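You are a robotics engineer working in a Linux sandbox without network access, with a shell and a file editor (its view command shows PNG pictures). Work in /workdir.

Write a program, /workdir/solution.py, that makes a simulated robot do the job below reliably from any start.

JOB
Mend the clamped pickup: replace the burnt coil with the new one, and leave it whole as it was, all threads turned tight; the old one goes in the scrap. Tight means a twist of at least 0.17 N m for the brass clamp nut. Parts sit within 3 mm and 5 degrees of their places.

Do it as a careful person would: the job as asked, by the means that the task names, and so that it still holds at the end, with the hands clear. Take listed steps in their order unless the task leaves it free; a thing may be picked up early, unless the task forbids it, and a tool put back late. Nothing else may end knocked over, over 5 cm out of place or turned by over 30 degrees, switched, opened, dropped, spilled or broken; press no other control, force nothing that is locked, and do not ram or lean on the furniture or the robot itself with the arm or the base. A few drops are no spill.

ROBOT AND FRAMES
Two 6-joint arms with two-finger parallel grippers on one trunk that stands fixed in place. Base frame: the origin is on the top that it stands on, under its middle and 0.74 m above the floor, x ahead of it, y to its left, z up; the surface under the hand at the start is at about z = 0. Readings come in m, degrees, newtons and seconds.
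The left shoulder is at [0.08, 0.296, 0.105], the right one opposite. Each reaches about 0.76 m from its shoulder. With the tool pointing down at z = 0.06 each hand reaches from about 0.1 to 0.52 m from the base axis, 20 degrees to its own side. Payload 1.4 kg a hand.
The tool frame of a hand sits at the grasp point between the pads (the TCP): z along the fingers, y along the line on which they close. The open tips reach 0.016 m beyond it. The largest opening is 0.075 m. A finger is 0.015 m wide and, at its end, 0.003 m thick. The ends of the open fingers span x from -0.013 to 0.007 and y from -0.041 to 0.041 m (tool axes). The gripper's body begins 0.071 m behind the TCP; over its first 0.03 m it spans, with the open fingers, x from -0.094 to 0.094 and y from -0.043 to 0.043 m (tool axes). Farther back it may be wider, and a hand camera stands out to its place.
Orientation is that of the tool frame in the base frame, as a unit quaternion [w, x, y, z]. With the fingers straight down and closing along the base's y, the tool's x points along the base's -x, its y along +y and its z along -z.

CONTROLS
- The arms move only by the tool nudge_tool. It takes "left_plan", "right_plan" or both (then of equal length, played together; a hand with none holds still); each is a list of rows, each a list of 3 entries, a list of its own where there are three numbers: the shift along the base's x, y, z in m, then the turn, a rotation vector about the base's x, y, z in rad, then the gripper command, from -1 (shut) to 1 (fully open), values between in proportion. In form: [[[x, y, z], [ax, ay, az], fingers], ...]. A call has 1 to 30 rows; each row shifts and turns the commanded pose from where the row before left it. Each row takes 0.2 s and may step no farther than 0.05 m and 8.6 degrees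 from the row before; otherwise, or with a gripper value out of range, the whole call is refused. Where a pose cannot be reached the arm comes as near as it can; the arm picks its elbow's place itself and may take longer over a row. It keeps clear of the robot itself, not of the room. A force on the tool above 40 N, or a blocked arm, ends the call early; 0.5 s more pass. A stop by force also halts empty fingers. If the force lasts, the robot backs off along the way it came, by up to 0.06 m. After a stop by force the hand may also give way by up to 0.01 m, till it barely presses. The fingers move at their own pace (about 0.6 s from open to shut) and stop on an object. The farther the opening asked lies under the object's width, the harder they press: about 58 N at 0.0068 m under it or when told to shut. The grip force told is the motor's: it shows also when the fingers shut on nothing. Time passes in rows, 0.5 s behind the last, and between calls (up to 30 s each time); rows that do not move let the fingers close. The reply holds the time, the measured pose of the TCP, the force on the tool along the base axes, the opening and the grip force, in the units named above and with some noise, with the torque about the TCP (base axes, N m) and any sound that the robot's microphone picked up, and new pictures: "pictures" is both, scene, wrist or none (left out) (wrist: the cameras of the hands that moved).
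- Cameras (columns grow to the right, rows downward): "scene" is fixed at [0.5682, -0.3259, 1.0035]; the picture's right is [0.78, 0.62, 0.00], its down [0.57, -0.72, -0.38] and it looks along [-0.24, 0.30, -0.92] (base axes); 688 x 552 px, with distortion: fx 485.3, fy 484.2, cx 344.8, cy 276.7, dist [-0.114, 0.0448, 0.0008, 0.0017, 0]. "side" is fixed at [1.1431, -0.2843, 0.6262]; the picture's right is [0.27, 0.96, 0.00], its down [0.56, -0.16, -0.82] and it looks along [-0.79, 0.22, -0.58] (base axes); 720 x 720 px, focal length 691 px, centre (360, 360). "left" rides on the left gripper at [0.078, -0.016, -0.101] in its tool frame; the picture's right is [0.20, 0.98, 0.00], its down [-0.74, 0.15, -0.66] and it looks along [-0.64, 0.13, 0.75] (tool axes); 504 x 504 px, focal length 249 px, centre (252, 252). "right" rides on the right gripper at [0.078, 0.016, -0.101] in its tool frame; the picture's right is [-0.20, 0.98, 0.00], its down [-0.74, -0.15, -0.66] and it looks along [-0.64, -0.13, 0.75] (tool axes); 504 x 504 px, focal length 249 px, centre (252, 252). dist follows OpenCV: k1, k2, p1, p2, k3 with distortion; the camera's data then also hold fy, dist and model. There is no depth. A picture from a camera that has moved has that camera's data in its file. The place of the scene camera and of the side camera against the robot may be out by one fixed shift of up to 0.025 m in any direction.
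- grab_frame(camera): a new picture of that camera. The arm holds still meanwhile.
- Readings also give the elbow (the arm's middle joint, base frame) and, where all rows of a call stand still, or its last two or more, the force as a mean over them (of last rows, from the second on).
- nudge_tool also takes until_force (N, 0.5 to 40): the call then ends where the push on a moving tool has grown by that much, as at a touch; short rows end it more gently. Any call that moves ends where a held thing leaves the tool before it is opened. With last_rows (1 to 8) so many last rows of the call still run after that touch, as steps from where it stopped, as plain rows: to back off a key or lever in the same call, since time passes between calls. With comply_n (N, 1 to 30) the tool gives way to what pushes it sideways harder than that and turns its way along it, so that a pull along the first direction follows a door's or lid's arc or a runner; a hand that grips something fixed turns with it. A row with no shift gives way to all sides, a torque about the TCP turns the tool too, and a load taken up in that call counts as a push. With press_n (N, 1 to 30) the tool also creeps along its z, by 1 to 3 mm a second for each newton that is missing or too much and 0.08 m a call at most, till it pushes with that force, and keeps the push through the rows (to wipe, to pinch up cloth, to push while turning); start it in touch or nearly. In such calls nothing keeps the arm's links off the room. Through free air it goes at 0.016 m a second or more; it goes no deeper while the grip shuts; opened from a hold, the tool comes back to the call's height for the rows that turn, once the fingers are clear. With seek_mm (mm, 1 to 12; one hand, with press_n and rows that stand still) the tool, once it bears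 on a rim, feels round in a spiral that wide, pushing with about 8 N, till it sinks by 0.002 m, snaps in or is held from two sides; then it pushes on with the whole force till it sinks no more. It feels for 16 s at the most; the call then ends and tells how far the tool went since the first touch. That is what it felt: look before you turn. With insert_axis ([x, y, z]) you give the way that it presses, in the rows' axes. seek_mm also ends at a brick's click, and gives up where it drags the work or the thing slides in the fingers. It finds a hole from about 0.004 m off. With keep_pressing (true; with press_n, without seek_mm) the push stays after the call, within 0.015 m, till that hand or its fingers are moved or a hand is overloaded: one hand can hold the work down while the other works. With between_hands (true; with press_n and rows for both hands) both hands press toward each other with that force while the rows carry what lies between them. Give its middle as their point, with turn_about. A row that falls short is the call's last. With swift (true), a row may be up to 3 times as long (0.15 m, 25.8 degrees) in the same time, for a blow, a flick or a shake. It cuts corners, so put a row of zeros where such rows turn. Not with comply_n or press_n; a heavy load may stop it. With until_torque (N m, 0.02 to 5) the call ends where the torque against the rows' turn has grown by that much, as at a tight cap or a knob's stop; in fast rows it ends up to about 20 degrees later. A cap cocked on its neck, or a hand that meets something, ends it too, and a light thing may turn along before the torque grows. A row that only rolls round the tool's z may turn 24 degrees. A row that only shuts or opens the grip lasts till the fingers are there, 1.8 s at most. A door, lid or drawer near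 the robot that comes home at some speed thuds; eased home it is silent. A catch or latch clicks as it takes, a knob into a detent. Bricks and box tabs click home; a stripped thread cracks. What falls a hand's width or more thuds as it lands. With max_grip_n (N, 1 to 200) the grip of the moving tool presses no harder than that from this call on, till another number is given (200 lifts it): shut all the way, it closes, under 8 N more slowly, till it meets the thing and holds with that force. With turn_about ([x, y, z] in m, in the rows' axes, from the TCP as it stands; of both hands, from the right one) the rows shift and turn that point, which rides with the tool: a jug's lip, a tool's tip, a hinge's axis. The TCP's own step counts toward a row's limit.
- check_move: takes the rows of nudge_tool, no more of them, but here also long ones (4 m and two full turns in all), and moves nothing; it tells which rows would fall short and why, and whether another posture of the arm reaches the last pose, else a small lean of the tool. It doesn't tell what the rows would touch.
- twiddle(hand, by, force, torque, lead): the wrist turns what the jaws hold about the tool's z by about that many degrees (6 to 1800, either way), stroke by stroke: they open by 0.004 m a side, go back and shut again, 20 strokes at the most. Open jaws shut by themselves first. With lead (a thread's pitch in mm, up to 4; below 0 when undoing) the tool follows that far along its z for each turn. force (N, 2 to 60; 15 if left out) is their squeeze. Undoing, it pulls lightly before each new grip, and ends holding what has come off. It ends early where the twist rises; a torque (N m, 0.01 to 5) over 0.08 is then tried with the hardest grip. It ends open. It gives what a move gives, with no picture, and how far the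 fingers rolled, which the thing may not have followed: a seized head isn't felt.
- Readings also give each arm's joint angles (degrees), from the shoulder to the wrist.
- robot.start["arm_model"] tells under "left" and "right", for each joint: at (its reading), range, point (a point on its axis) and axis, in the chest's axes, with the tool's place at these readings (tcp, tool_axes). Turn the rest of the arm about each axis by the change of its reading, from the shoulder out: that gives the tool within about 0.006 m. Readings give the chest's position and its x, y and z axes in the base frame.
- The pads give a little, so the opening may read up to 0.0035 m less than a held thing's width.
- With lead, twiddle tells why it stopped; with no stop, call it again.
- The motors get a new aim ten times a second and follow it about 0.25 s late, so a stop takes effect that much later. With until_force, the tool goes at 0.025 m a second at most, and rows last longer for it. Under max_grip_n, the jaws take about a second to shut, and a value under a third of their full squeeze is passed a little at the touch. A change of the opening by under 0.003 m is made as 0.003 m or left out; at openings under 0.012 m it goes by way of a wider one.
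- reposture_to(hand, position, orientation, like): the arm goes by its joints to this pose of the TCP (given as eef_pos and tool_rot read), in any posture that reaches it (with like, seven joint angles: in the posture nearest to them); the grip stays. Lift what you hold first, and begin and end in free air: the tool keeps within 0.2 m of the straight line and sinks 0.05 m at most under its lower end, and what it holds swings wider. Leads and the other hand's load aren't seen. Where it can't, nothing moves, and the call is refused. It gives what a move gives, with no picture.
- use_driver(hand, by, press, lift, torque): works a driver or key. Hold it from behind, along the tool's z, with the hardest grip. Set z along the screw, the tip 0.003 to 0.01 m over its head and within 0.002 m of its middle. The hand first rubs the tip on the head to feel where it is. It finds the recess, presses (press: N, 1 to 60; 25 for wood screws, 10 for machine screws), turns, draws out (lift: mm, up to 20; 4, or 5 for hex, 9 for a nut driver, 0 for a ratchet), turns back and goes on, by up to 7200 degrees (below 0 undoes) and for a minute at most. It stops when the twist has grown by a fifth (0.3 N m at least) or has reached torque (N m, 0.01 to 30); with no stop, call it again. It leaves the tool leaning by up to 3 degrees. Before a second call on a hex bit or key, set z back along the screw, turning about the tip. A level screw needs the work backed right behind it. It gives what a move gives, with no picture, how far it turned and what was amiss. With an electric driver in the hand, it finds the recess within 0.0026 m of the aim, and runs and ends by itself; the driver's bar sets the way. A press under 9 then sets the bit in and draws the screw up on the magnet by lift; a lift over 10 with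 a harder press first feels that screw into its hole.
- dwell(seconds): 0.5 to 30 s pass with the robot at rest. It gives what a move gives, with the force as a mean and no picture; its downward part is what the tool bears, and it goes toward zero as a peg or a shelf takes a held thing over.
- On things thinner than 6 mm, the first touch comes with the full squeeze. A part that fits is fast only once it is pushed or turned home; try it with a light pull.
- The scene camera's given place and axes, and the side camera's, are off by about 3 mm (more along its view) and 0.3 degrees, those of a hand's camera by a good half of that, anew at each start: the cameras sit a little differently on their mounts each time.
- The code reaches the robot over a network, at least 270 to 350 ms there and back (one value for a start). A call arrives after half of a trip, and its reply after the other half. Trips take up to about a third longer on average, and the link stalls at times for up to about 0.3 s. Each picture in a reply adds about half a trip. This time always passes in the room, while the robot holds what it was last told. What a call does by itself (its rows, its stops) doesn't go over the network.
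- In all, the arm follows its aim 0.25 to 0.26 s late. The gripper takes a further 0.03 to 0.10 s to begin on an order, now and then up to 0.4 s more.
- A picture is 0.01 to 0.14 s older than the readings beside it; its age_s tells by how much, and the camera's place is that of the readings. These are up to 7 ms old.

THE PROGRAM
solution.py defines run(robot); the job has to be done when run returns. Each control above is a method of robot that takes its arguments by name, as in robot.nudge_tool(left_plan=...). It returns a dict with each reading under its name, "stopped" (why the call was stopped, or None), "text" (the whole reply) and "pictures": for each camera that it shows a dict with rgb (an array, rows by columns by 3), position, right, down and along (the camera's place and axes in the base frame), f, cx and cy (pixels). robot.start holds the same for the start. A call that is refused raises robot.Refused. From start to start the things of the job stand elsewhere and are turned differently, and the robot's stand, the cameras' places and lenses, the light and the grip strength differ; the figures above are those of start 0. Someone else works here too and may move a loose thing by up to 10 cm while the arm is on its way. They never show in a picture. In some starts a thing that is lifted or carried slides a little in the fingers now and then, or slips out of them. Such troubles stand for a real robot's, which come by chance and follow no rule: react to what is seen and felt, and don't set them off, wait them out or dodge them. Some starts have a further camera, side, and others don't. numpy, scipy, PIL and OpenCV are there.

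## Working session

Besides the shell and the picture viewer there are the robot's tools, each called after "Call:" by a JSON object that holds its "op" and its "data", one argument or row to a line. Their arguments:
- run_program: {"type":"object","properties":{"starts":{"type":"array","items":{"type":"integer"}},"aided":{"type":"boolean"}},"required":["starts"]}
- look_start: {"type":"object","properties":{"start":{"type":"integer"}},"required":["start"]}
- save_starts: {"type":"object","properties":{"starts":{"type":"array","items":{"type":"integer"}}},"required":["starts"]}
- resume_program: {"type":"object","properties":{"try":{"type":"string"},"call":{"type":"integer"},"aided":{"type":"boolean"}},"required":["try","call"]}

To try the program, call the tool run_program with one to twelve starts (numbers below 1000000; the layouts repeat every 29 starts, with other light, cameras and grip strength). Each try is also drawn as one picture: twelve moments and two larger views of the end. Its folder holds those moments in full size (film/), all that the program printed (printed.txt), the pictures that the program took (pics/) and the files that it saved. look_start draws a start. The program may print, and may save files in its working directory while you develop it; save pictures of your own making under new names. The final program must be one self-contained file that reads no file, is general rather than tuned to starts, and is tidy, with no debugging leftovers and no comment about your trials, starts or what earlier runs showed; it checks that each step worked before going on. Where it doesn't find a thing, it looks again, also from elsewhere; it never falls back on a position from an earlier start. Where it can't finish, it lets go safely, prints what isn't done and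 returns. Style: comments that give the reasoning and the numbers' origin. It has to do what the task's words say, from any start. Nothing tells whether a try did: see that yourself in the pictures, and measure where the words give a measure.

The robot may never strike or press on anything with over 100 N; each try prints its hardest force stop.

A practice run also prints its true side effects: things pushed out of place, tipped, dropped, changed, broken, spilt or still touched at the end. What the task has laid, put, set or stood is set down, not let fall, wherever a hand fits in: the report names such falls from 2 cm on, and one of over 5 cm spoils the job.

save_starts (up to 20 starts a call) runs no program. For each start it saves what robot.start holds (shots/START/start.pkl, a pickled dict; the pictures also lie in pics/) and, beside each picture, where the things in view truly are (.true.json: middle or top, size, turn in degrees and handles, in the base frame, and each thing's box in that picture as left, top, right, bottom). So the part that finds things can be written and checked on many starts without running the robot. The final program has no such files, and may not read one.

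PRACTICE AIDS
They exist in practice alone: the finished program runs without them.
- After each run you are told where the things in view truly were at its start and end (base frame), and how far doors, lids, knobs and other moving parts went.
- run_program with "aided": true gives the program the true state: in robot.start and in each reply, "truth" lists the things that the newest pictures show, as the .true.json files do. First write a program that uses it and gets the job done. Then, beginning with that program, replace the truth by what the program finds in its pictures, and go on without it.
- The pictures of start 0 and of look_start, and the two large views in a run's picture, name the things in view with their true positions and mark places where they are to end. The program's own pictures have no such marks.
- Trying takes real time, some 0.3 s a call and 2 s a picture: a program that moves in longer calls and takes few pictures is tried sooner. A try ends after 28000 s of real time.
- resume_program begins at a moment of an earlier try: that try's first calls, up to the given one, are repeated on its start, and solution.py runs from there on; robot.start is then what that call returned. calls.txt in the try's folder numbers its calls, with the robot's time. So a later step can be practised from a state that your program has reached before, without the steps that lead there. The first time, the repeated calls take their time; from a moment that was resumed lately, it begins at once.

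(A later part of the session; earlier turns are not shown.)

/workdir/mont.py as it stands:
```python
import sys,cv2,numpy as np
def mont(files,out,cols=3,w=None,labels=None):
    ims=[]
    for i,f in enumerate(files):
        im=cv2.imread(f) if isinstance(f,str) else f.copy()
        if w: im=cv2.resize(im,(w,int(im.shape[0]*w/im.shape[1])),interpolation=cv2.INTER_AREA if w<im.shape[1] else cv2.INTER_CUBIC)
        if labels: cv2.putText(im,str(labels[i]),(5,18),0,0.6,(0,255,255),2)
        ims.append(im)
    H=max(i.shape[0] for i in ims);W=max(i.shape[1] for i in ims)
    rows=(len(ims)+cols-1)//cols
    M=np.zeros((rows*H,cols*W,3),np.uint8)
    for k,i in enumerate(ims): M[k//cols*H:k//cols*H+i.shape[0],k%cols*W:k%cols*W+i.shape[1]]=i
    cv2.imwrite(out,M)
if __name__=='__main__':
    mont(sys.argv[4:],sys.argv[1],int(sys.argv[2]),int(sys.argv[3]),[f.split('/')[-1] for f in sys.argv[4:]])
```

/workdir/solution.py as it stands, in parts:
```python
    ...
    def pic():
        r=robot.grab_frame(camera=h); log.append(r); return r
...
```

```bash
cd /workdir/runs/003_start2; ls . pics film; cut -c1-700 printed.txt | head -75 | sed -e 's/array//g' | cut -c1-420; head -5 calls.txt
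```

```text
.:
calls.txt
film
film.png
log.pkl
pics
printed.txt
solution.py

film:
00_0s.png
01_6s.png
02_12s.png
03_17s.png
04_22s.png
05_28s.png
06_38s.png
07_43s.png
08_50s.png
09_55s.png
10_62s.png
11_65s.png

pics:
000_left.json
000_left.png
000_right.json
000_right.png
000_scene.json
000_scene.png
000_side.json
000_side.png
002_left.json
002_left.png
005_left.json
005_left.png
008_left.json
008_left.png
057_left.json
057_left.png
059_left.json
059_left.png
062_left.json
062_left.png
064_left.json
064_left.png
066_left.json
066_left.png
069_left.json
069_left.png
071_left.json
071_left.png
/workdir/runs/003_start2 ['.link', 'solution.py', 'printed.txt', 'pics'] True 3.13.15 (main, Aug  5 2026, 12:25:43) [GCC 15.3.0] 2
['Refused', 'start']
[{'name': 'potting jig', 'centre': [0.302, 0.216, 0.033], 'size': [0.16, 0.07, 0.066], 'yaw': -119.0, 'tilt': 0, 'foot_top_z': [0.0, 0.066]}, {'name': 'magnet plate', 'centre': [0.302, 0.216, 0.028], 'size': [0.09, 0.04, 0.02], 'yaw': -119.0, 'tilt': 0, 'foot_top_z': [0.018, 0.037]}, {'name': 'new coil', 'centre': [0.243, 0.061, 0.016], 'size': [0.079, 0.03, 0.013], 'yaw': 139.0, 'tilt': 0, 'foot_top_z': [0.009, 0.02
go t 2.3 p [0.3032 0.2166 0.1591] ('err', ([ 1.2,  0.6, -0.9]), ([-0.1975, -0.1163, -0.5861])) F [3.0, 0.3, 1.2] [-0.04, -0.02, -0.08] [9.6, -0.5, 0.0, 97.3, 83.0, 89.9, 70.0] None
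time_s: 2.3
left_eef_pos: [0.3032, 0.2166, 0.1591]
left_tool_rot: [0.0, -0.503, 0.864, -0.002]
left_contact_force: [3.0, 0.3, 1.2]
left_wrist_torque: [-0.04, -0.02, -0.08]
left_gripper_width: 0.075
left_finger_force: 0.0
left_joint angles: [9.6, -0.5, 0.0, 97.3, 83.0, 89.9, 70.0]
left_elbow: [0.077, 0.2971, 0.369]
right_eef_pos: [0.3972, -0.2973, 0.132]
right_tool_rot: [0.0, 0.002, 1.0, 0.003]
right_contact_force: [-0.2, 0.5, -0.5]
right_wrist_torque: [0.02, 0.01, -0.01]
right_gripper_width: 0.075
right_finger_force: 0.0
right_joint angles: [0.3, 24.8, 0.0, 72.7, 82.5, 89.7, 0.5]
right_elbow: [0.191, -0.2989, 0.3451]
left joints allow a turn about the tool's z of: [200.0, -40.0]
chest position: [-0.0002, -0.0, 0.1052]
chest axes: [[1.0, 0.0, 0.0], [0.0, 1.0, 0.0], [0.0, 0.0, 1.0]]
taken dict_keys(['stopped', 'text', 'taken', 'truth', 'pictures'])
{'stopped': None, 'text': 'left hand would fall short: row 1, 2 (row 1: joint 4 at its end (1 is at the shoulder); short by 0.08 m and 0.0 degrees; no clear posture reaches the last pose from here)', 'left hand would fall short': 'row 1, 2 (row 1: joint 4 at its end (1 is at the shoulder); short by 0.08 m and 0.0 degrees; no clear posture reaches the last pose from here)', 'truth': [{'name': 'potting jig', 'centre': 
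go t 4.5 p [0.3009 0.2172 0.1196] ('err', ([-1.1,  1.2, -0.4]), ([-0.2152,  0.1394, -0.4294])) F [3.3, -1.0, 0.1] [-0.02, 0.05, 0.0] [9.5, -1.2, 0.0, 107.0, 74.2, 89.8, 70.1] None
go t 6.0 p [0.301  0.2168 0.0894] ('err', ([-1. ,  0.8, -0.6]), ([-0.1976, -0.1164, -0.4294])) F [-0.8, -0.5, 1.4] [0.0, 0.05, 0.01] [9.6, -0.7, 0.0, 113.4, 67.2, 89.8, 70.1] None
go t 7.5 p [0.3009 0.2168 0.0894] ('err', ([-1.1,  0.8, -0.6]), ([-0.0987, -0.0581, -0.4871])) F [-0.6, 0.7, 1.5] [0.02, 0.02, -0.02] [9.6, -0.7, 0.0, 113.5, 67.2, 89.8, 70.1] None
go t 8.6 p [0.3008 0.2168 0.0893] ('err', ([-1.2,  0.8, -0.7]), ([-0.0987, -0.0581, -0.4871])) F [-0.2, 0.3, 0.8] [-0.05, -0.01, 0.04] [9.6, -0.7, 0.0, 113.5, 67.2, 89.8, 70.1] None
go t 9.6 p [0.3008 0.2168 0.0893] ('err', ([-1.2,  0.8, -0.7]), ([-0.0987, -0.0581, -0.4871])) F [-0.1, 0.0, 1.0] [0.0, 0.02, -0.01] [9.6, -0.7, 0.0, 113.5, 67.2, 89.8, 70.1] None
go t 10.7 p [0.302  0.2173 0.0892] ('err', ([-1. ,  1.3, -0.8]), ([-0.0987, -0.0582, -0.3304])) F [-1.5, 0.1, -2.3] [0.0, -0.01, -0.01] [9.5, -0.4, 0.0, 113.2, 67.2, 89.8, 70.1] None
go t 11.8 p [0.3025 0.2164 0.0892] ('err', ([-1.5,  0.4, -0.8]), ([-0.0987, -0.0581, -0.4871])) F [-2.4, 0.6, 0.2] [-0.02, 0.0, 0.0] [9.6, -0.2, 0.0, 113.0, 67.2, 89.8, 70.1] None
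go t 12.8 p [0.3037 0.2167 0.0891] ('err', ([-1.3,  0.7, -0.9]), ([-0.2151,  0.1393, -0.3304])) F [-2.0, 0.6, -0.8] [-0.01, -0.01, -0.01] [9.5, 0.0, 0.0, 112.8, 67.2, 89.8, 70.1] None
go t 13.8 p [0.3039 0.2161 0.089 ] ('err', ([-2.1,  0.1, -1. ]), ([-0.215 ,  0.1393, -0.4871])) F [-1.0, 0.1, -0.6] [0.02, 0.0, -0.01] [9.7, 0.1, 0.0, 112.7, 67.2, 89.8, 70.1] None
go t 14.9 p [0.305  0.2163 0.0889] ('err', ([-2. ,  0.3, -1.1]), ([-0.1569,  0.0406, -0.3304])) F [-2.7, 0.0, -0.3] [0.01, 0.02, 0.02] [9.5, 0.3, 0.0, 112.6, 67.2, 89.8, 70.1] None
go t 15.9 p [0.3068 0.2164 0.09  ] ('err', ([-1.2,  0.4,  0. ]), ([-0.1975, -0.1163, -0.3304])) F [-1.6, 0.2, -0.7] [-0.01, -0.03, -0.03] [9.4, 0.5, 0.0, 112.1, 67.2, 89.8, 70.1] None
go t 17.0 p [0.3063 0.216  0.0897] ('err', ([-0.7,  0. , -0.3]), ([-0.1974, -0.1163, -0.4871])) F [1.9, -0.5, 0.8] [-0.06, 0.01, -0.03] [9.6, 0.4, 0.0, 112.3, 67.2, 89.8, 70.2] None
go t 18.1 p [0.3063 0.2165 0.0898] ('err', ([ 0.3,  0.5, -0.2]), ([-0.0987, -0.0582, -0.3304])) F [0.2, -0.6, 0.1] [-0.03, 0.0, -0.02] [9.5, 0.4, 0.0, 112.2, 67.2, 89.8, 70.1] None
go t 19.1 p [0.3051 0.216  0.0897] ('err', ([ 0.1,  0. , -0.3]), ([-0.0987, -0.0581, -0.4871])) F [3.3, -1.0, 0.0] [0.01, 0.01, 0.01] [9.6, 0.3, 0.0, 112.4, 67.2, 89.8, 70.1] None
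go t 20.1 p [0.3042 0.216  0.0893] ('err', ([ 0.2,  0. , -0.7]), ([-0.0581,  0.0987, -0.4871])) F [1.9, 0.2, 0.8] [-0.01, -0.02, -0.03] [9.7, 0.1, 0.0, 112.7, 67.2, 89.8, 70.2] None
go t 21.2 p [0.3032 0.2162 0.0901] ('err', ([0.2, 0.2, 0.1]), ([-0.0987, -0.0581, -0.4871])) F [2.1, -0.2, 0.5] [0.01, 0.0, -0.01] [9.6, -0.2, 0.0, 112.8, 67.4, 89.8, 70.1] None
go t 22.3 p [0.302  0.2159 0.0897] ('err', ([ 0. , -0.1, -0.3]), ([-0.2151,  0.1393, -0.5861])) F [2.3, 0.5, 0.5] [0.03, 0.01, 0.02] [9.8, -0.3, 0.0, 113.0, 67.3, 89.8, 70.2] None
go t 23.3 p [0.3013 0.2165 0.0892] ('err', ([-0.7, -0.5, -0.8]), ([-0.215 ,  0.1393, -0.4871])) F [2.0, -1.3, 0.6] [0.01, -0.02, 0.03] [9.7, -0.4, 0.0, 113.1, 67.3, 89.8, 70.2] None
go t 24.4 p [0.3012 0.2172 0.0896] ('err', ([-0.8, -0.8, -0.4]), ([-0.2151,  0.1393, -0.3304])) F [1.6, -0.1, 1.1] [0.01, 0.02, -0.01] [9.5, -0.5, 0.0, 113.2, 67.3, 89.9, 70.2] None
go t 25.4 p [0.3014 0.2185 0.0897] ('err', ([-0.6, -0.5, -0.3]), ([-0.215 ,  0.1393, -0.2315])) F [1.4, -0.8, -0.2] [-0.02, -0.02, 0.05] [9.2, -0.6, 0.0, 113.2, 67.4, 89.9, 70.1] None
go t 26.5 p [0.3013 0.2188 0.0895] ('err', ([-0.7, -1.2, -0.5]), ([-0.215 ,  0.1393, -0.0747])) F [2.6, -0.2, 0.8] [-0.02, 0.01, 0.02] [9.2, -0.6, 0.0, 113.3, 67.4, 89.9, 70.1] None
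go t 27.5 p [0.3007 0.22   0.0894] ('err', ([-1.3, -1. , -0.6]), ([-0.1163,  0.1975, -0.0747])) F [1.8, -0.5, 1.0] [-0.04, 0.04, 0.01] [8.9, -0.7, 0.0, 113.5, 67.4, 89.9, 69.8] None
go t 28.6 p [0.3012 0.222  0.0899] ('err', ([-0.8,  0. , -0.1]), ([-0.215 ,  0.1393, -0.0747])) F [1.8, -0.7, -0.5] [-0.02, 0.01, 0.02] [8.5, -0.7, 0.0, 113.4, 67.4, 89.9, 69.4] None
go t 29.6 p [0.3008 0.2209 0.0899] ('err', ([-1.2, -0.1, -0.1]), ([-0.215 ,  0.1393, -0.2315])) F [-0.9, 0.9, -0.2] [0.0, 0.01, -0.03] [8.7, -0.7, 0.0, 113.4, 67.4, 89.9, 69.5] None
go t 30.7 p [0.3009 0.2209 0.0899] ('err', ([-1.1,  0.9, -0.1]), ([-0.215 ,  0.1393, -0.2315])) F [0.3, 0.5, -0.7] [-0.04, 0.01, -0.01] [8.7, -0.7, 0.0, 113.4, 67.4, 89.9, 69.5] None
go t 31.7 p [0.3006 0.22   0.0897] ('err', ([-1.4,  1. , -0.3]), ([-0.2152,  0.1394, -0.4294])) F [-0.7, 0.9, -0.7] [0.02, 0.06, -0.01] [8.9, -0.7, 0.0, 113.4, 67.4, 89.9, 69.5] None
go t 32.8 p [0.3006 0.2191 0.0901] ('err', ([-1.4,  1.1,  0.1]), ([-0.215 ,  0.1393, -0.4871])) F [0.1, 1.0, -1.6] [0.0, 0.01, -0.02] [9.1, -0.7, 0.0, 113.3, 67.5, 89.9, 69.6] None
go t 33.9 p [0.3007 0.218  0.0897] ('err', ([-1.3,  1. , -0.3]), ([-0.1569,  0.0406, -0.5861])) F [-1.9, 0.6, -0.5] [-0.01, 0.02, -0.02] [9.3, -0.6, 0.0, 113.3, 67.4, 89.9, 69.8] None
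go t 34.9 p [0.3008 0.2175 0.0897] ('err', ([-1.2,  1.5, -0.3]), ([-0.1569,  0.0406, -0.5861])) F [-3.2, 1.1, -1.0] [-0.03, 0.01, -0.03] [9.4, -0.6, 0.0, 113.3, 67.4, 89.9, 69.8] None
go t 36.0 p [0.3015 0.2172 0.0907] ('err', ([-0.5,  1.2, -0.3]), ([-0.1975, -0.1163, -0.5861])) F [1.2, 0.1, 0.2] [-0.03, -0.04, 0.0] [9.5, -0.6, 0.0, 113.0, 67.5, 89.9, 69.9] None
go t 37.0 p [0.3014 0.2161 0.0918] ('err', ([-0.6,  0.1, -0.2]), ([-0.1975, -0.1163, -0.5861])) F [-1.4, 0.4, -1.1] [0.0, 0.03, -0.03] [9.7, -0.6, 0.0, 112.8, 67.6, 89.9, 70.1] None
go t 38.1 p [0.3011 0.2161 0.0927] ('err', ([-0.9,  0.1, -0.3]), ([-0.0988, -0.0582, -0.5861])) F [-0.8, 1.2, -1.0] [-0.02, -0.05, -0.02] [9.7, -0.6, 0.0, 112.7, 67.9, 89.9, 70.1] None
go t 39.2 p [0.3011 0.216  0.0929] ('err', ([-0.9,  0. , -1.1]), ([-0.0988, -0.0582, -0.5861])) F [-1.0, 0.7, -1.6] [-0.03, -0.04, -0.01] [9.7, -0.6, 0.0, 112.6, 68.0, 89.9, 70.1] None
go t 40.2 p [0.3012 0.2161 0.0938] ('err', ([-0.8,  0.1, -1.2]), ([-0.0988, -0.0582, -0.5861])) F [0.3, 0.5, -1.0] [-0.03, -0.05, -0.02] [9.8, -0.6, 0.0, 112.4, 68.2, 89.9, 70.1] None
go t 41.3 p [0.3013 0.2162 0.0947] ('err', ([-0.7,  0.2, -1.3]), ([-0.0988, -0.0582, -0.5861])) F [0.2, -0.2, -0.8] [0.01, -0.03, -0.06] [9.8, -0.6, 0.0, 112.1, 68.5, 89.9, 70.1] None
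go t 42.3 p [0.3015 0.2161 0.0946] ('err', ([-0.5,  0.1, -0.4]), ([-0.0988, -0.0582, -0.5861])) F [0.6, 0.1, -0.4] [-0.02, -0.04, -0.05] [9.8, -0.6, 0.0, 112.1, 68.4, 89.9, 70.1] None
go t 43.4 p [0.3017 0.2159 0.0944] ('err', ([-0.3, -0.1,  0.4]), ([-0.0988, -0.0582, -0.5861])) F [0.2, 0.7, 1.0] [0.02, -0.03, 0.0] [9.8, -0.6, 0.0, 112.3, 68.3, 89.9, 70.1] None
go t 44.4 p [0.3011 0.2162 0.0936] ('err', ([-0.9,  0.2,  0.6]), ([-0.0582,  0.0988, -0.5861])) F [1.9, -0.5, 0.4] [0.01, -0.01, 0.01] [9.8, -0.6, 0.0, 112.4, 68.2, 89.9, 70.1] None
go t 45.5 p [0.3002 0.216  0.0919] ('err', ([-1.8,  0. , -0.1]), ([-0.1163,  0.1975, -0.5861])) F [1.6, 0.3, 0.7] [-0.04, 0.02, -0.03] [9.8, -0.7, 0.0, 112.9, 67.9, 89.9, 70.1] None
go t 46.5 p [0.3003 0.2163 0.0911] ('err', ([-1.7,  0.3,  0.1]), ([-0.1163,  0.1975, -0.5861])) F [1.0, 0.1, 0.2] [-0.01, -0.01, -0.04] [9.7, -0.6, 0.0, 113.0, 67.7, 89.9, 70.1] None
go t 47.5 p [0.3007 0.2158 0.0908] ('err', ([-1.3, -0.2,  0.8]), ([-0.0582,  0.0988, -0.5861])) F [0.7, 0.9, 0.9] [0.0, 0.01, 0.0] [9.8, -0.6, 0.0, 113.0, 67.6, 89.9, 70.2] None
go t 50.0 p [0.3022 0.2159 0.1   ] ('err', ([ 0.2, -0.1,  0. ]), ([0.    , 0.1146, 0.4584])) F [0.0, -0.6, -0.2] [0.0, 0.0, 0.02] [16.3, 6.0, 0.0, 103.9, 70.1, 90.0, 16.8] None
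go t 52.2 p [0.3018 0.2159 0.1   ] ('err', ([-0.2, -0.1,  0. ]), ([-0.1396, -0.0822,  0.1775])) F [1.1, 0.3, 0.3] [-0.03, 0.02, 0.04] [20.6, 6.2, 0.0, 103.7, 70.0, 89.9, -8.3] None
go t 55.1 p [0.3016 0.2157 0.0999] ('err', ([-0.4, -0.3, -0.1]), ([0.1621, 0.3242, 0.4862])) F [1.7, -0.4, 2.0] [-0.03, -0.01, 0.04] [27.9, 1.0, 0.0, 109.3, 70.0, 90.0, -61.5] None
go t 57.5 p [0.3006 0.2155 0.0996] ('err', ([-1.4, -0.5, -0.4]), ([0.2431, 0.081 , 0.3242])) F [2.5, -0.9, 0.4] [-0.02, 0.02, 0.0] [28.2, 0.7, 0.0, 109.7, 69.8, 90.1, -61.5] None
0.0559 0.1
go t 59.8 p [0.3009 0.2159 0.0995] ('err', ([-1.1, -0.1, -0.5]), ([0.1621, 0.1621, 0.1621])) F [-1.0, 1.2, -0.4] [0.01, -0.03, 0.04] [28.1, 0.8, 0.0, 109.7, 69.8, 90.1, -61.8] None
0.038 0.1
go t 62.1 p [0.3013 0.216  0.0996] ('err', ([-0.7,  0. , -0.4]), ([0.2431, 0.081 , 0.1621])) F [-1.3, -0.9, 0.1] [0.02, -0.02, -0.04] [28.0, 0.8, 0.0, 109.6, 69.8, 90.1, -61.8] None
1 2.3 s nudge_tool
2 2.7 s grab_frame
3 3.2 s check_move
4 4.5 s nudge_tool
5 4.8 s grab_frame
```

```bash
cd /workdir; R=runs/003_start2/pics; python3 mont.py v/a.png 3 660 $R/002_left.png $R/005_left.png $R/008_left.png $R/057_left.png $R/059_left.png $R/071_left.png
```

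```text
(no output)
```

View /workdir/v/a.png

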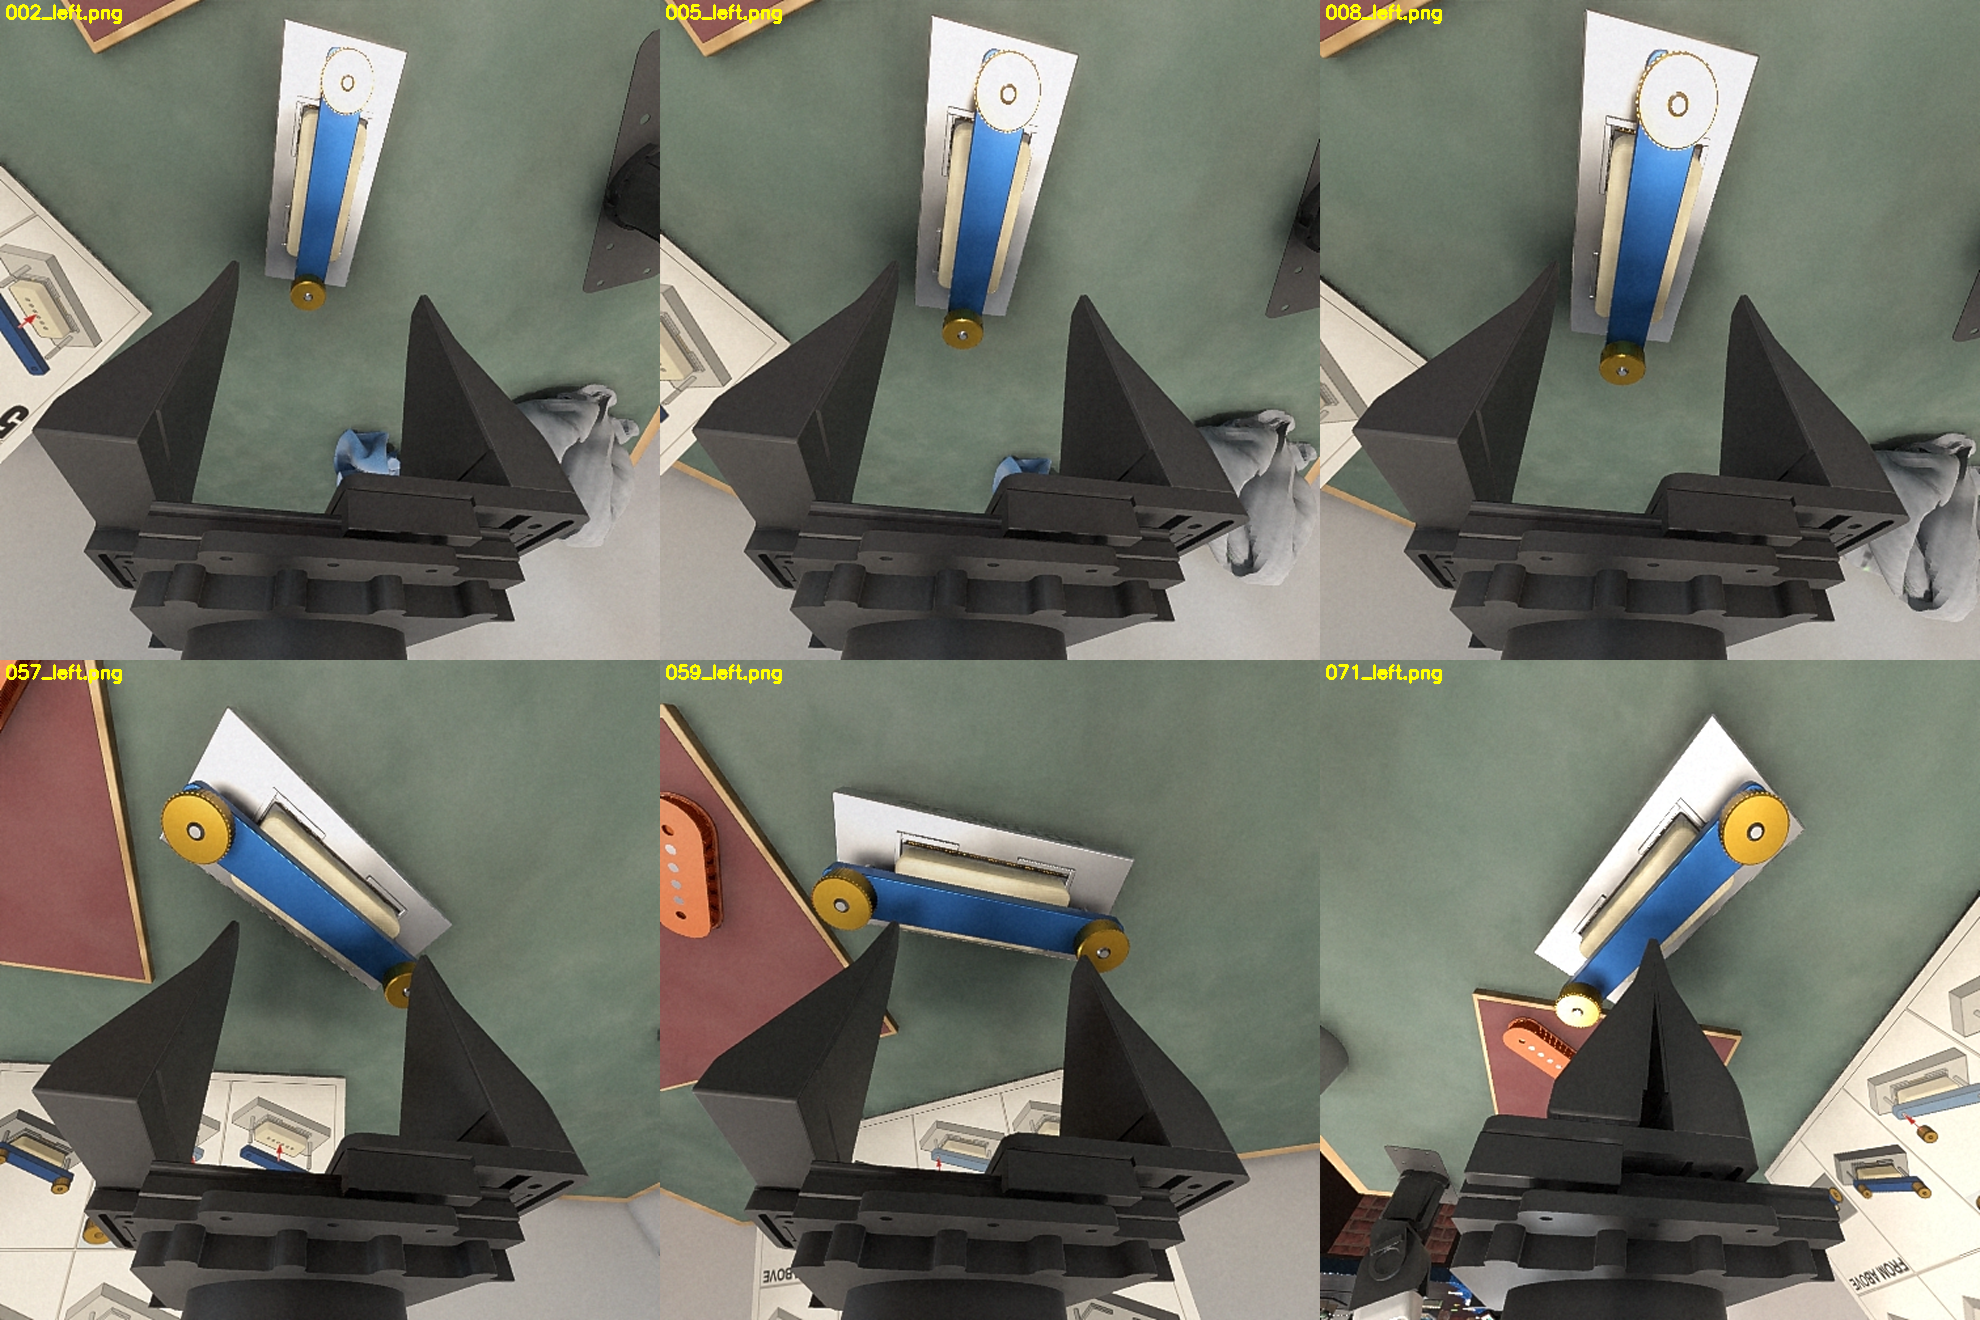

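```bash
cd /workdir; python3 -c "
import cv2,numpy as np
R='runs/003_start2/pics/'
a=cv2.imread(R+'057_left.png')[25:285,110:360]
b=cv2.imread(R+'008_left.png')[0:260,150:400]
cv2.imwrite('v/a.png',cv2.resize(np.hstack([a,b]),None,fx=4,fy=4,interpolation=cv2.INTER_CUBIC))
import pickle
from scipy.spatial.transform import Rotation as Rot
np.set_printoptions(precision=5,suppress=True,linewidth=150)
for s in range(6):
  st=pickle.load(open(f'shots/{s}/start.pkl','rb'))
  for h in ['left','right']:
    c=st['pictures'][h];q=st[h+'_tool_rot'];Rt=Rot.from_quat(q[1:]+q[:1]).as_matrix()
    Rc=np.array([c['right'],c['down'],c['along']]).T
    print(s,h,Rt.T@(c['position']-st[h+'_eef_pos']),np.degrees(Rot.from_matrix(Rt.T@Rc).as_rotvec()),c['f'],c['cx'],c['cy'],c.get('dist'),c['rgb'].shape)
  c=st['pictures']['scene'];print(c['position'],c['f'],c.get('dist'),c['rgb'].shape, c.get('model'))
"
```

```text
0 left [ 0.07747 -0.01668 -0.10144] [-34.27883 -27.96197  74.65096] 249.3 252.0 252.0 None (504, 504, 3)
0 right [ 0.07758  0.01594 -0.1023 ] [-29.48113 -36.22639  96.737  ] 249.3 252.0 252.0 None (504, 504, 3)
[ 0.5682 -0.3259  1.0035] 485.3 [-0.114   0.0448  0.0008  0.0017  0.    ] (552, 688, 3) radial
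1 left [ 0.07754 -0.01592 -0.10128] [-34.28345 -28.07316  74.63929] 249.3 252.0 252.0 None (504, 504, 3)
1 right [ 0.07739  0.01605 -0.10251] [-29.42589 -36.29016  96.71217] 249.3 252.0 252.0 None (504, 504, 3)
[ 0.6125 -0.1825  1.0127] 476.5 [-0.114   0.0448  0.0008  0.0017  0.    ] (552, 688, 3) radial
2 left [ 0.07809 -0.01624 -0.10153] [-34.20485 -27.99596  74.88675] 249.3 252.0 252.0 None (504, 504, 3)
2 right [ 0.07766  0.0162  -0.1021 ] [-29.36103 -36.33486  96.88455] 249.3 252.0 252.0 None (504, 504, 3)
[ 0.0241 -0.0902  0.9546] 613.1 [-0.114   0.0448  0.0008  0.0017  0.    ] (552, 688, 3) radial
3 left [ 0.07732 -0.01606 -0.102  ] [-34.44285 -27.95412  74.73848] 249.3 252.0 252.0 None (504, 504, 3)
3 right [ 0.07749  0.01625 -0.10217] [-29.5499  -36.33159  96.76667] 249.3 252.0 252.0 None (504, 504, 3)
[ 0.1421 -0.2745  0.9905] 517.4 [-0.114   0.0448  0.0008  0.0017  0.    ] (552, 688, 3) radial
4 left [ 0.07829 -0.01634 -0.10167] [-34.3431  -27.97141  74.75872] 249.3 252.0 252.0 None (504, 504, 3)
4 right [ 0.07788  0.01614 -0.10233] [-29.52107 -36.24294  96.85328] 249.3 252.0 252.0 None (504, 504, 3)
[0.2977 0.0573 1.0366] 459.8 [-0.114   0.0448  0.0008  0.0017  0.    ] (552, 688, 3) radial
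5 left [ 0.07796 -0.0162  -0.1015 ] [-34.46402 -28.01674  74.7521 ] 249.3 252.0 252.0 None (504, 504, 3)
5 right [ 0.07765  0.0165  -0.10257] [-29.45546 -36.33823  96.85192] 249.3 252.0 252.0 None (504, 504, 3)
[0.0583 0.0583 1.0215] 506.5 [-0.114   0.0448  0.0008  0.0017  0.    ] (552, 688, 3) radial
```

View /workdir/v/a.png

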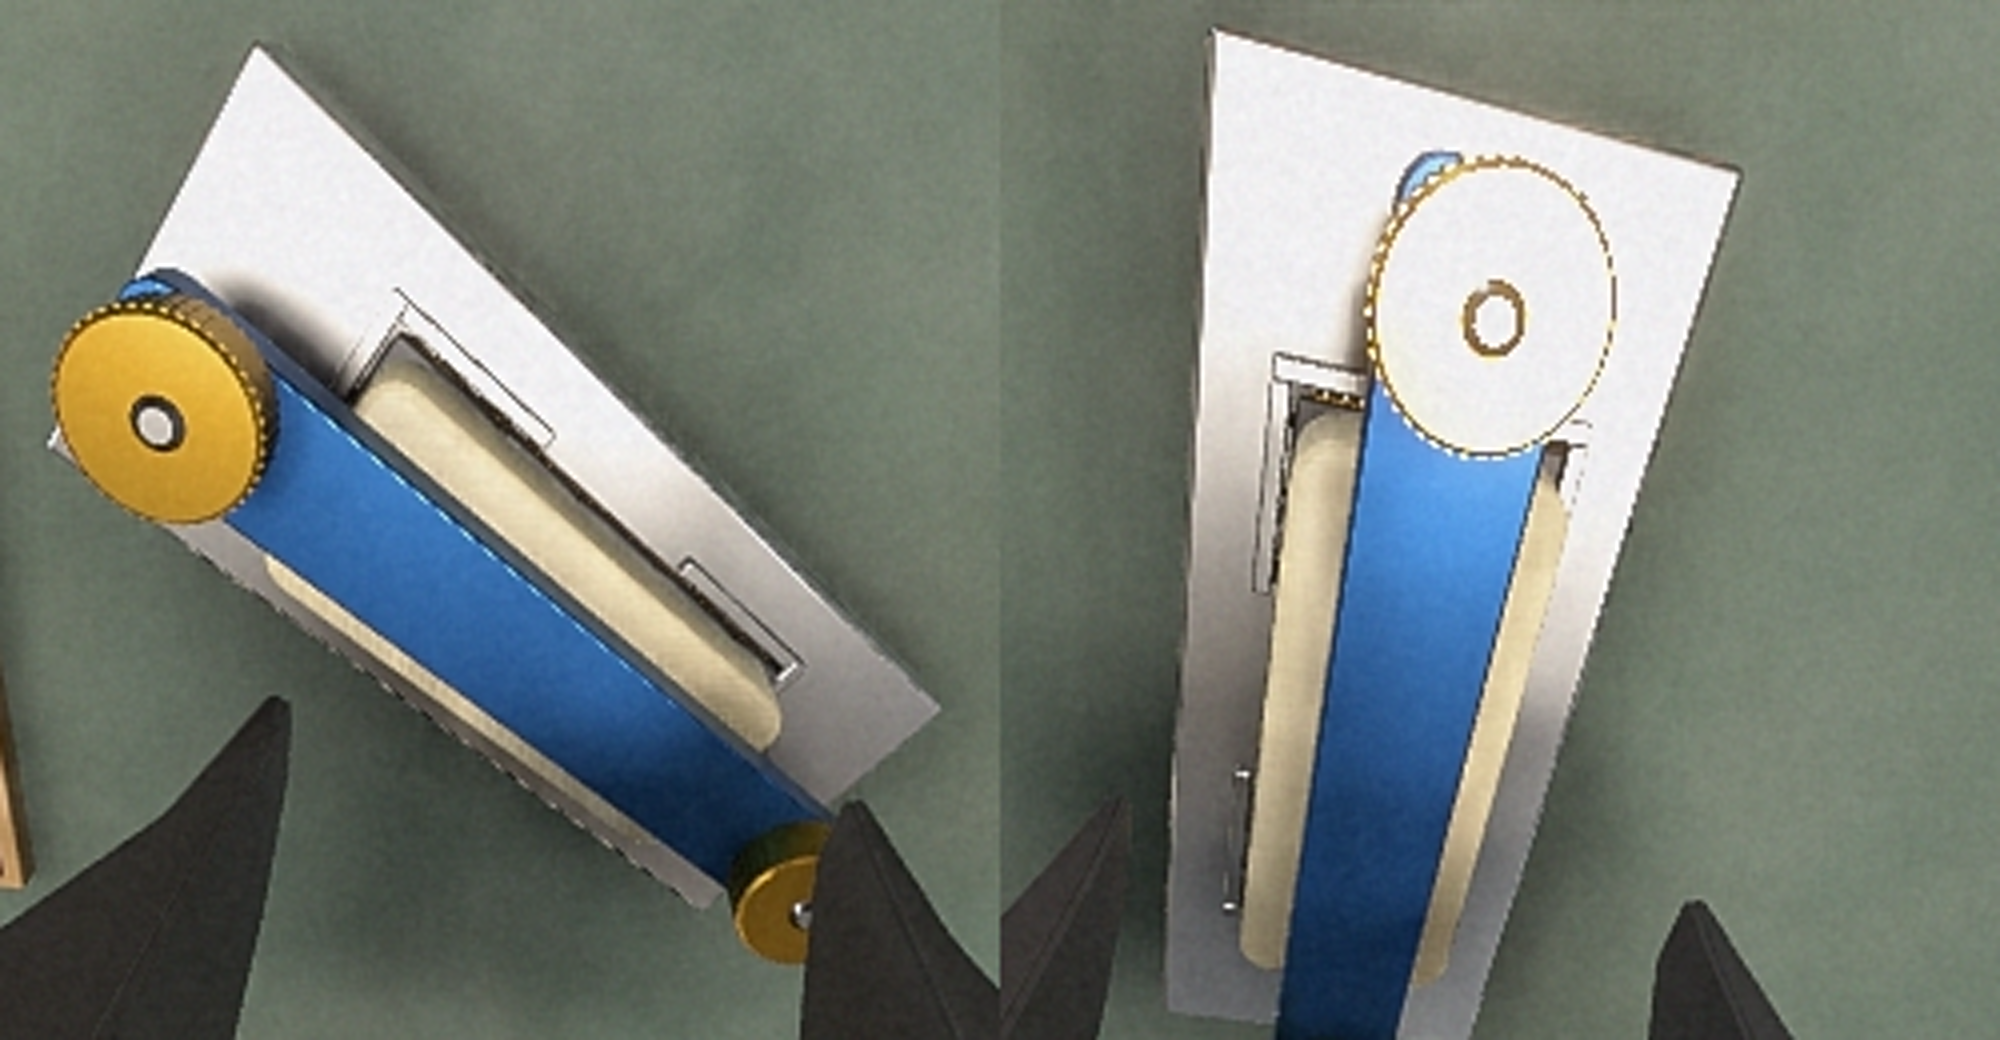

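```bash
cd /workdir; cat > geo.py <<'E'
import numpy as np, cv2
from scipy.spatial.transform import Rotation as Rot
np.set_printoptions(precision=2,suppress=True,linewidth=170)
def T(p=(0,0,0),R=None):
    M=np.eye(4);M[:3,3]=p
    if R is not None:M[:3,:3]=R
    return M
def rotv(w): return Rot.from_rotvec(w).as_matrix()
def logR(R): return Rot.from_matrix(R[:3,:3]).as_rotvec()
def Rz(d): return rotv([0,0,np.radians(d)])
inv=np.linalg.inv
def ap(M,P): return np.asarray(P)@M[:3,:3].T+M[:3,3]
def qR(q): return Rot.from_quat([q[1],q[2],q[3],q[0]]).as_matrix()
def down(yaw): return Rz(yaw)@np.diag([-1.,1,-1])
def vec(M): return np.r_[M[:3,3]*1000,np.degrees(logR(M))]
class View:
    def __init__(s,pic):
        s.rgb=pic['rgb'];s.img=s.rgb.astype(np.float32)
        R=np.array([pic['right'],pic['down'],pic['along']],float).T
        u,_,vt=np.linalg.svd(R)
        s.pose=T(pic['position'],u@vt)
        s.f=np.array([pic['f'],pic.get('fy',pic['f'])]);s.c=np.array([pic['cx'],pic['cy']])-.5
        s.dist=pic.get('dist')
    def px(s,P):
        x=P[...,:2]/np.maximum(P[...,2:],1e-3)
        if s.dist is not None:
            k1,k2,p1,p2,k3=s.dist;r=(x**2).sum(-1,keepdims=True);a,b=x[...,:1],x[...,1:]
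            x=x*(1+k1*r+k2*r*r+k3*r**3)+np.concatenate([2*p1*a*b+p2*(r+2*a*a),p1*(r+2*b*b)+2*p2*a*b],-1)
        return x*s.f+s.c
    def sample(s,uv,img=None):
        uv=uv.astype(np.float32)
        return cv2.remap(s.img if img is None else img,uv[...,0],uv[...,1],cv2.INTER_CUBIC,borderMode=cv2.BORDER_REPLICATE)
class Prism:
    def __init__(s,l,w,r,z0,z1,x=0,y=0,step=0.002,tag='',low=True):
        a,b=l/2-r,w/2-r;P=[];N=[]
        for k,(sx,sy) in enumerate([(1,1),(-1,1),(-1,-1),(1,-1)]):
            n=int(np.ceil(r*np.pi/2/step*1.5)) if r>0 else 0
            for t in (k+(np.arange(n)+.5)/max(n,1))*np.pi/2:
                d=np.array([np.cos(t),np.sin(t)]);P.append(np.array([sx*a,sy*b])+r*d);N.append(d)
            t=(k+1)*np.pi/2;d=np.round([np.cos(t),np.sin(t)]);e=np.array([-d[1],d[0]]);L=2*(a if k%2==0 else b)
            n=int(round(L/step))
            for u in (np.arange(n)+.5)/max(n,1): P.append(np.array([sx*a,sy*b])+r*d+e*u*L);N.append(d)
        s.P=np.array(P)+[x,y];s.N=np.array(N);s.z0,s.z1=z0,z1;s.tag=tag;s.low=low
        t=np.arange(24)*np.pi/12;D=np.c_[np.cos(t),np.sin(t)]
        h=abs(D[:,0])*a+abs(D[:,1])*b+r+D@[x,y]
        s.A=np.r_[np.c_[D,0*t],[[0,0,1],[0,0,-1]]];s.b=np.r_[h,z1,-z0]
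    def edges(s,eye):
        n=len(s.P);front=((eye[:2]-s.P)*s.N).sum(1)>0;Tn=np.c_[-s.N[:,1],s.N[:,0],np.zeros(n)]
        P=[np.c_[s.P,np.full(n,s.z1)]];D=[Tn];K=[np.where(front,1,0)]
        if s.low: P.append(np.c_[s.P,np.full(n,s.z0)][front]);D.append(-Tn[front]);K.append(np.full(front.sum(),2))
        return np.vstack(P),np.vstack(D),np.concatenate(K)
    def hides(s,eye,P,m=0.0004):
        num=s.b-m-s.A@eye;den=(P-eye)@s.A.T
        with np.errstate(divide='ignore',invalid='ignore'): t=num/den
        lo=np.where(den<0,t,0).max(1);hi=np.where(den>=0,t,1).min(1)
        return lo<hi
def visible(shape,eye):
    P=[];D=[];K=[];I=[]
    for i,pr in enumerate(shape):
        p,d,k=pr.edges(eye);ok=np.ones(len(p),bool)
        for o in shape:
            if o is not pr: ok&=~o.hides(eye,p)
        P.append(p[ok]);D.append(d[ok]);K.append(k[ok]);I.append(np.full(ok.sum(),i))
    return np.vstack(P),np.vstack(D),np.concatenate(K),np.concatenate(I)
def outline(v,M,P,D):
    uv=v.px(ap(M,P));t=v.px(ap(M,P+D*1e-4))-uv;t/=np.linalg.norm(t,axis=1,keepdims=True)+1e-12
    return uv,np.c_[-t[:,1],t[:,0]],t
def profile(v,uv,n,t,L):
    s=np.arange(-L-1,L+1.01,.5)
    I=sum(v.sample(uv[:,None]+s[None,:,None]*n[:,None]+k*t[:,None]) for k in (-1,0,1))/3
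    return s[1:-1],np.linalg.norm(I[:,2:]-I[:,:-2],axis=2)
def peaks(v,uv,n,t,L):
    s,g=profile(v,uv,n,t,L)
    pk=(g[:,1:-1]>=g[:,:-2])&(g[:,1:-1]>g[:,2:])
    sc=np.where(pk,np.minimum(g[:,1:-1],80)**.7*np.exp(-.5*(s[1:-1]/(L*.7))**2),0)
    j=sc.argmax(1)+1;i=np.arange(len(j));a,b,c=g[i,j-1],g[i,j],g[i,j+1]
    return s[j]+.25*(a-c)/np.minimum(a-2*b+c,-1e-6),b*(sc.max(1)>0)
def step(M,x): return M@T(x[:3],rotv(x[3:]))
def fit(v,shape,M,sig=(.01,.01,.01,.1,.1,.1),Ls=(8,6,4,3,2,1.5,1.5),use=None,mask=None):
    M0=M.copy();sig=np.array(sig)
    for L in Ls:
        P,D,K,I=visible(shape,inv(M)[:3,3])
        uv,n,t=outline(v,M,P,D)
        ok=(uv>3).all(1)&(uv<np.array(v.img.shape[1::-1])-4).all(1)
        if use is not None: ok&=use(P,K,I)
        if mask is not None: ok&=v.sample(uv[:,None],mask)[:,0]<.5
        P,uv,n,t,K,I=P[ok],uv[ok],n[ok],t[ok],K[ok],I[ok]
        d,g=peaks(v,uv,n,t,L)
        J=np.stack([((v.px(ap(step(M,e*1e-5),P))-uv)*n).sum(1)/1e-5 for e in np.eye(6)],1)
        E=inv(M0)@M;x0=np.r_[E[:3,3],logR(E)];x=np.zeros(6)
        for it in range(6):
            r=d-J@x;w=np.clip((g-8)/30,0,1)/(1+(r/(L*.3))**2)**2
            H=J.T@(J*w[:,None])+np.diag(1/sig**2)
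            x=np.linalg.solve(H,J.T@(w*d)-x0/sig**2)
        M=step(M,x)
    r=d-J@x
    return M,dict(score=((abs(r)<1)&(g>12)).mean(),P=P,K=K,I=I,r=r,g=g,uv=uv,n=n,H=H)
def coarse(v,shape,M,R=40,yaws=np.arange(-9,10,3),scales=(.94,1,1.06),top=3):
    if not hasattr(v,'maps'):
        b=cv2.GaussianBlur(v.img,(0,0),1);gx=cv2.Sobel(b,-1,1,0)/8;gy=cv2.Sobel(b,-1,0,1)/8
        G=np.array([np.linalg.norm(gx*np.cos(a)+gy*np.sin(a),axis=2) for a in np.arange(12)*np.pi/12])
        G=np.clip(G/15,0,1)*(G/(G.max(0)+1e-6))**8
        v.maps=np.array([cv2.GaussianBlur(cv2.dilate(g,np.ones((3,3))),(0,0),1.5) for g in G],np.float32)
    pad=R+2;maps=np.pad(v.maps,((0,0),(pad,pad),(pad,pad)));out=[]
    for y in yaws:
        for s in scales:
            M1=M@T(R=Rz(y));M1[:3,3]*=s
            P,D,K,I=visible(shape,inv(M1)[:3,3]);uv,n,t=outline(v,M1,P,D)
            o=np.round(np.arctan2(n[:,1],n[:,0])*12/np.pi).astype(int)%12;uv=np.round(uv).astype(int)
            ok=(uv>=0).all(1)&(uv<np.array(v.img.shape[1::-1])).all(1)
            S=sum(maps[k,b+2:b+2*R+3:2,a+2:a+2*R+3:2] for (a,b),k in zip(uv[ok],o[ok]))/len(P)
            j,i=np.unravel_index(S.argmax(),S.shape);sh=np.array([2*i-R,2*j-R])
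            M1[:2,3]+=sh/v.f*M1[2,3];out.append((S.max(),M1))
    out.sort(key=lambda a:-a[0]);return out[:top]
def draw(v,items,z=3,crop=True):
    im=cv2.resize(v.rgb[...,::-1],None,fx=z,fy=z,interpolation=cv2.INTER_CUBIC);A=[]
    for shape,M in items:
        P,D,K,I=visible(shape,inv(M)[:3,3]);uv=(v.px(ap(M,P))+.5)*z-.5;A.append(uv)
        for a,k in zip(uv,K): cv2.circle(im,tuple(np.round(a*16).astype(int)),16,[(0,0,255),(255,0,255),(0,255,0)][k],-1,cv2.LINE_AA,4)
    if crop:
        A=np.vstack(A);a=np.maximum(A.min(0)-30,0).astype(int);b=(A.max(0)+30).astype(int);im=im[a[1]:b[1],a[0]:b[0]]
    return im
BASE=[Prism(.16,.07,0,0,.018,tag='base',low=False)]
def at(shape,**k): return shape
COVER=[Prism(.088,.038,.005,.025,.043,tag='cover')]
BAR=[Prism(.148,.022,.005,.043,.053,tag='bar')]
NUTS=[Prism(.025,.025,.0125,.053,.065,x=s*.062,tag='nut') for s in(-1,1)]
FULL=BASE+COVER+BAR+NUTS
E
cat > t1.py <<'E'
from geo import *
import pickle,time
from mont import mont
log=pickle.load(open('runs/003_start2/log.pkl','rb'))
J=T([.302,.216,0],Rz(-119));ims=[]
for r in log:
    v=View(r['pictures']['left']);M=inv(v.pose)@J;t=time.time()
    res=[fit(v,FULL,m) for s,m in coarse(v,FULL,M)]
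    M,i=max(res,key=lambda a:a[1]['score'])
    C=J@inv(M);tcp=ap(inv(v.pose),[.302,.216,.1])
    print(round(i['score'],2),(ap(C,tcp)-ap(v.pose,tcp))*1000,np.degrees(logR(C@inv(v.pose))),round(time.time()-t,1),np.sqrt(np.diag(inv(i['H'])))*[1e3,1e3,1e3,57,57,57])
    ims.append(draw(v,[(FULL,M)],4))
mont([ims[2],ims[3]],'v/a.png',2)
E
python3 t1.py
```

```text
0.91 [-0.33  5.71 -2.06] [0.71 3.39 0.11] 0.4 [0.11 0.12 0.32 0.15 0.15 0.07]
0.94 [ 0.36  4.11 -2.79] [ 1.13  3.04 -0.17] 0.3 [0.1  0.11 0.23 0.14 0.12 0.06]
0.93 [ 1.71  4.66 -2.85] [ 0.46  2.96 -0.18] 0.3 [0.09 0.1  0.19 0.12 0.1  0.05]
0.87 [ 2.39  5.12 -0.81] [ 0.89  2.54 -0.19] 0.3 [0.13 0.12 0.23 0.14 0.16 0.07]
0.84 [ 2.44  4.96 -1.17] [1.43 2.23 0.05] 0.3 [0.13 0.12 0.23 0.14 0.21 0.1 ]
0.84 [ 0.58  4.57 -1.83] [2.11 0.79 0.32] 0.4 [0.1  0.15 0.23 0.14 0.13 0.08]
0.83 [ 0.42  4.12 -0.97] [2.35 1.15 0.44] 0.3 [0.11 0.12 0.24 0.14 0.13 0.08]
0.79 [ 0.28  3.94 -1.24] [2.4  0.96 0.45] 0.3 [0.11 0.12 0.23 0.14 0.13 0.08]
0.85 [ 0.2   3.72 -1.4 ] [2.16 0.85 0.16] 0.3 [0.1  0.14 0.24 0.14 0.13 0.08]
0.84 [ 1.2   3.58 -1.67] [2.64 1.77 0.16] 0.3 [0.09 0.11 0.21 0.14 0.12 0.06]
```

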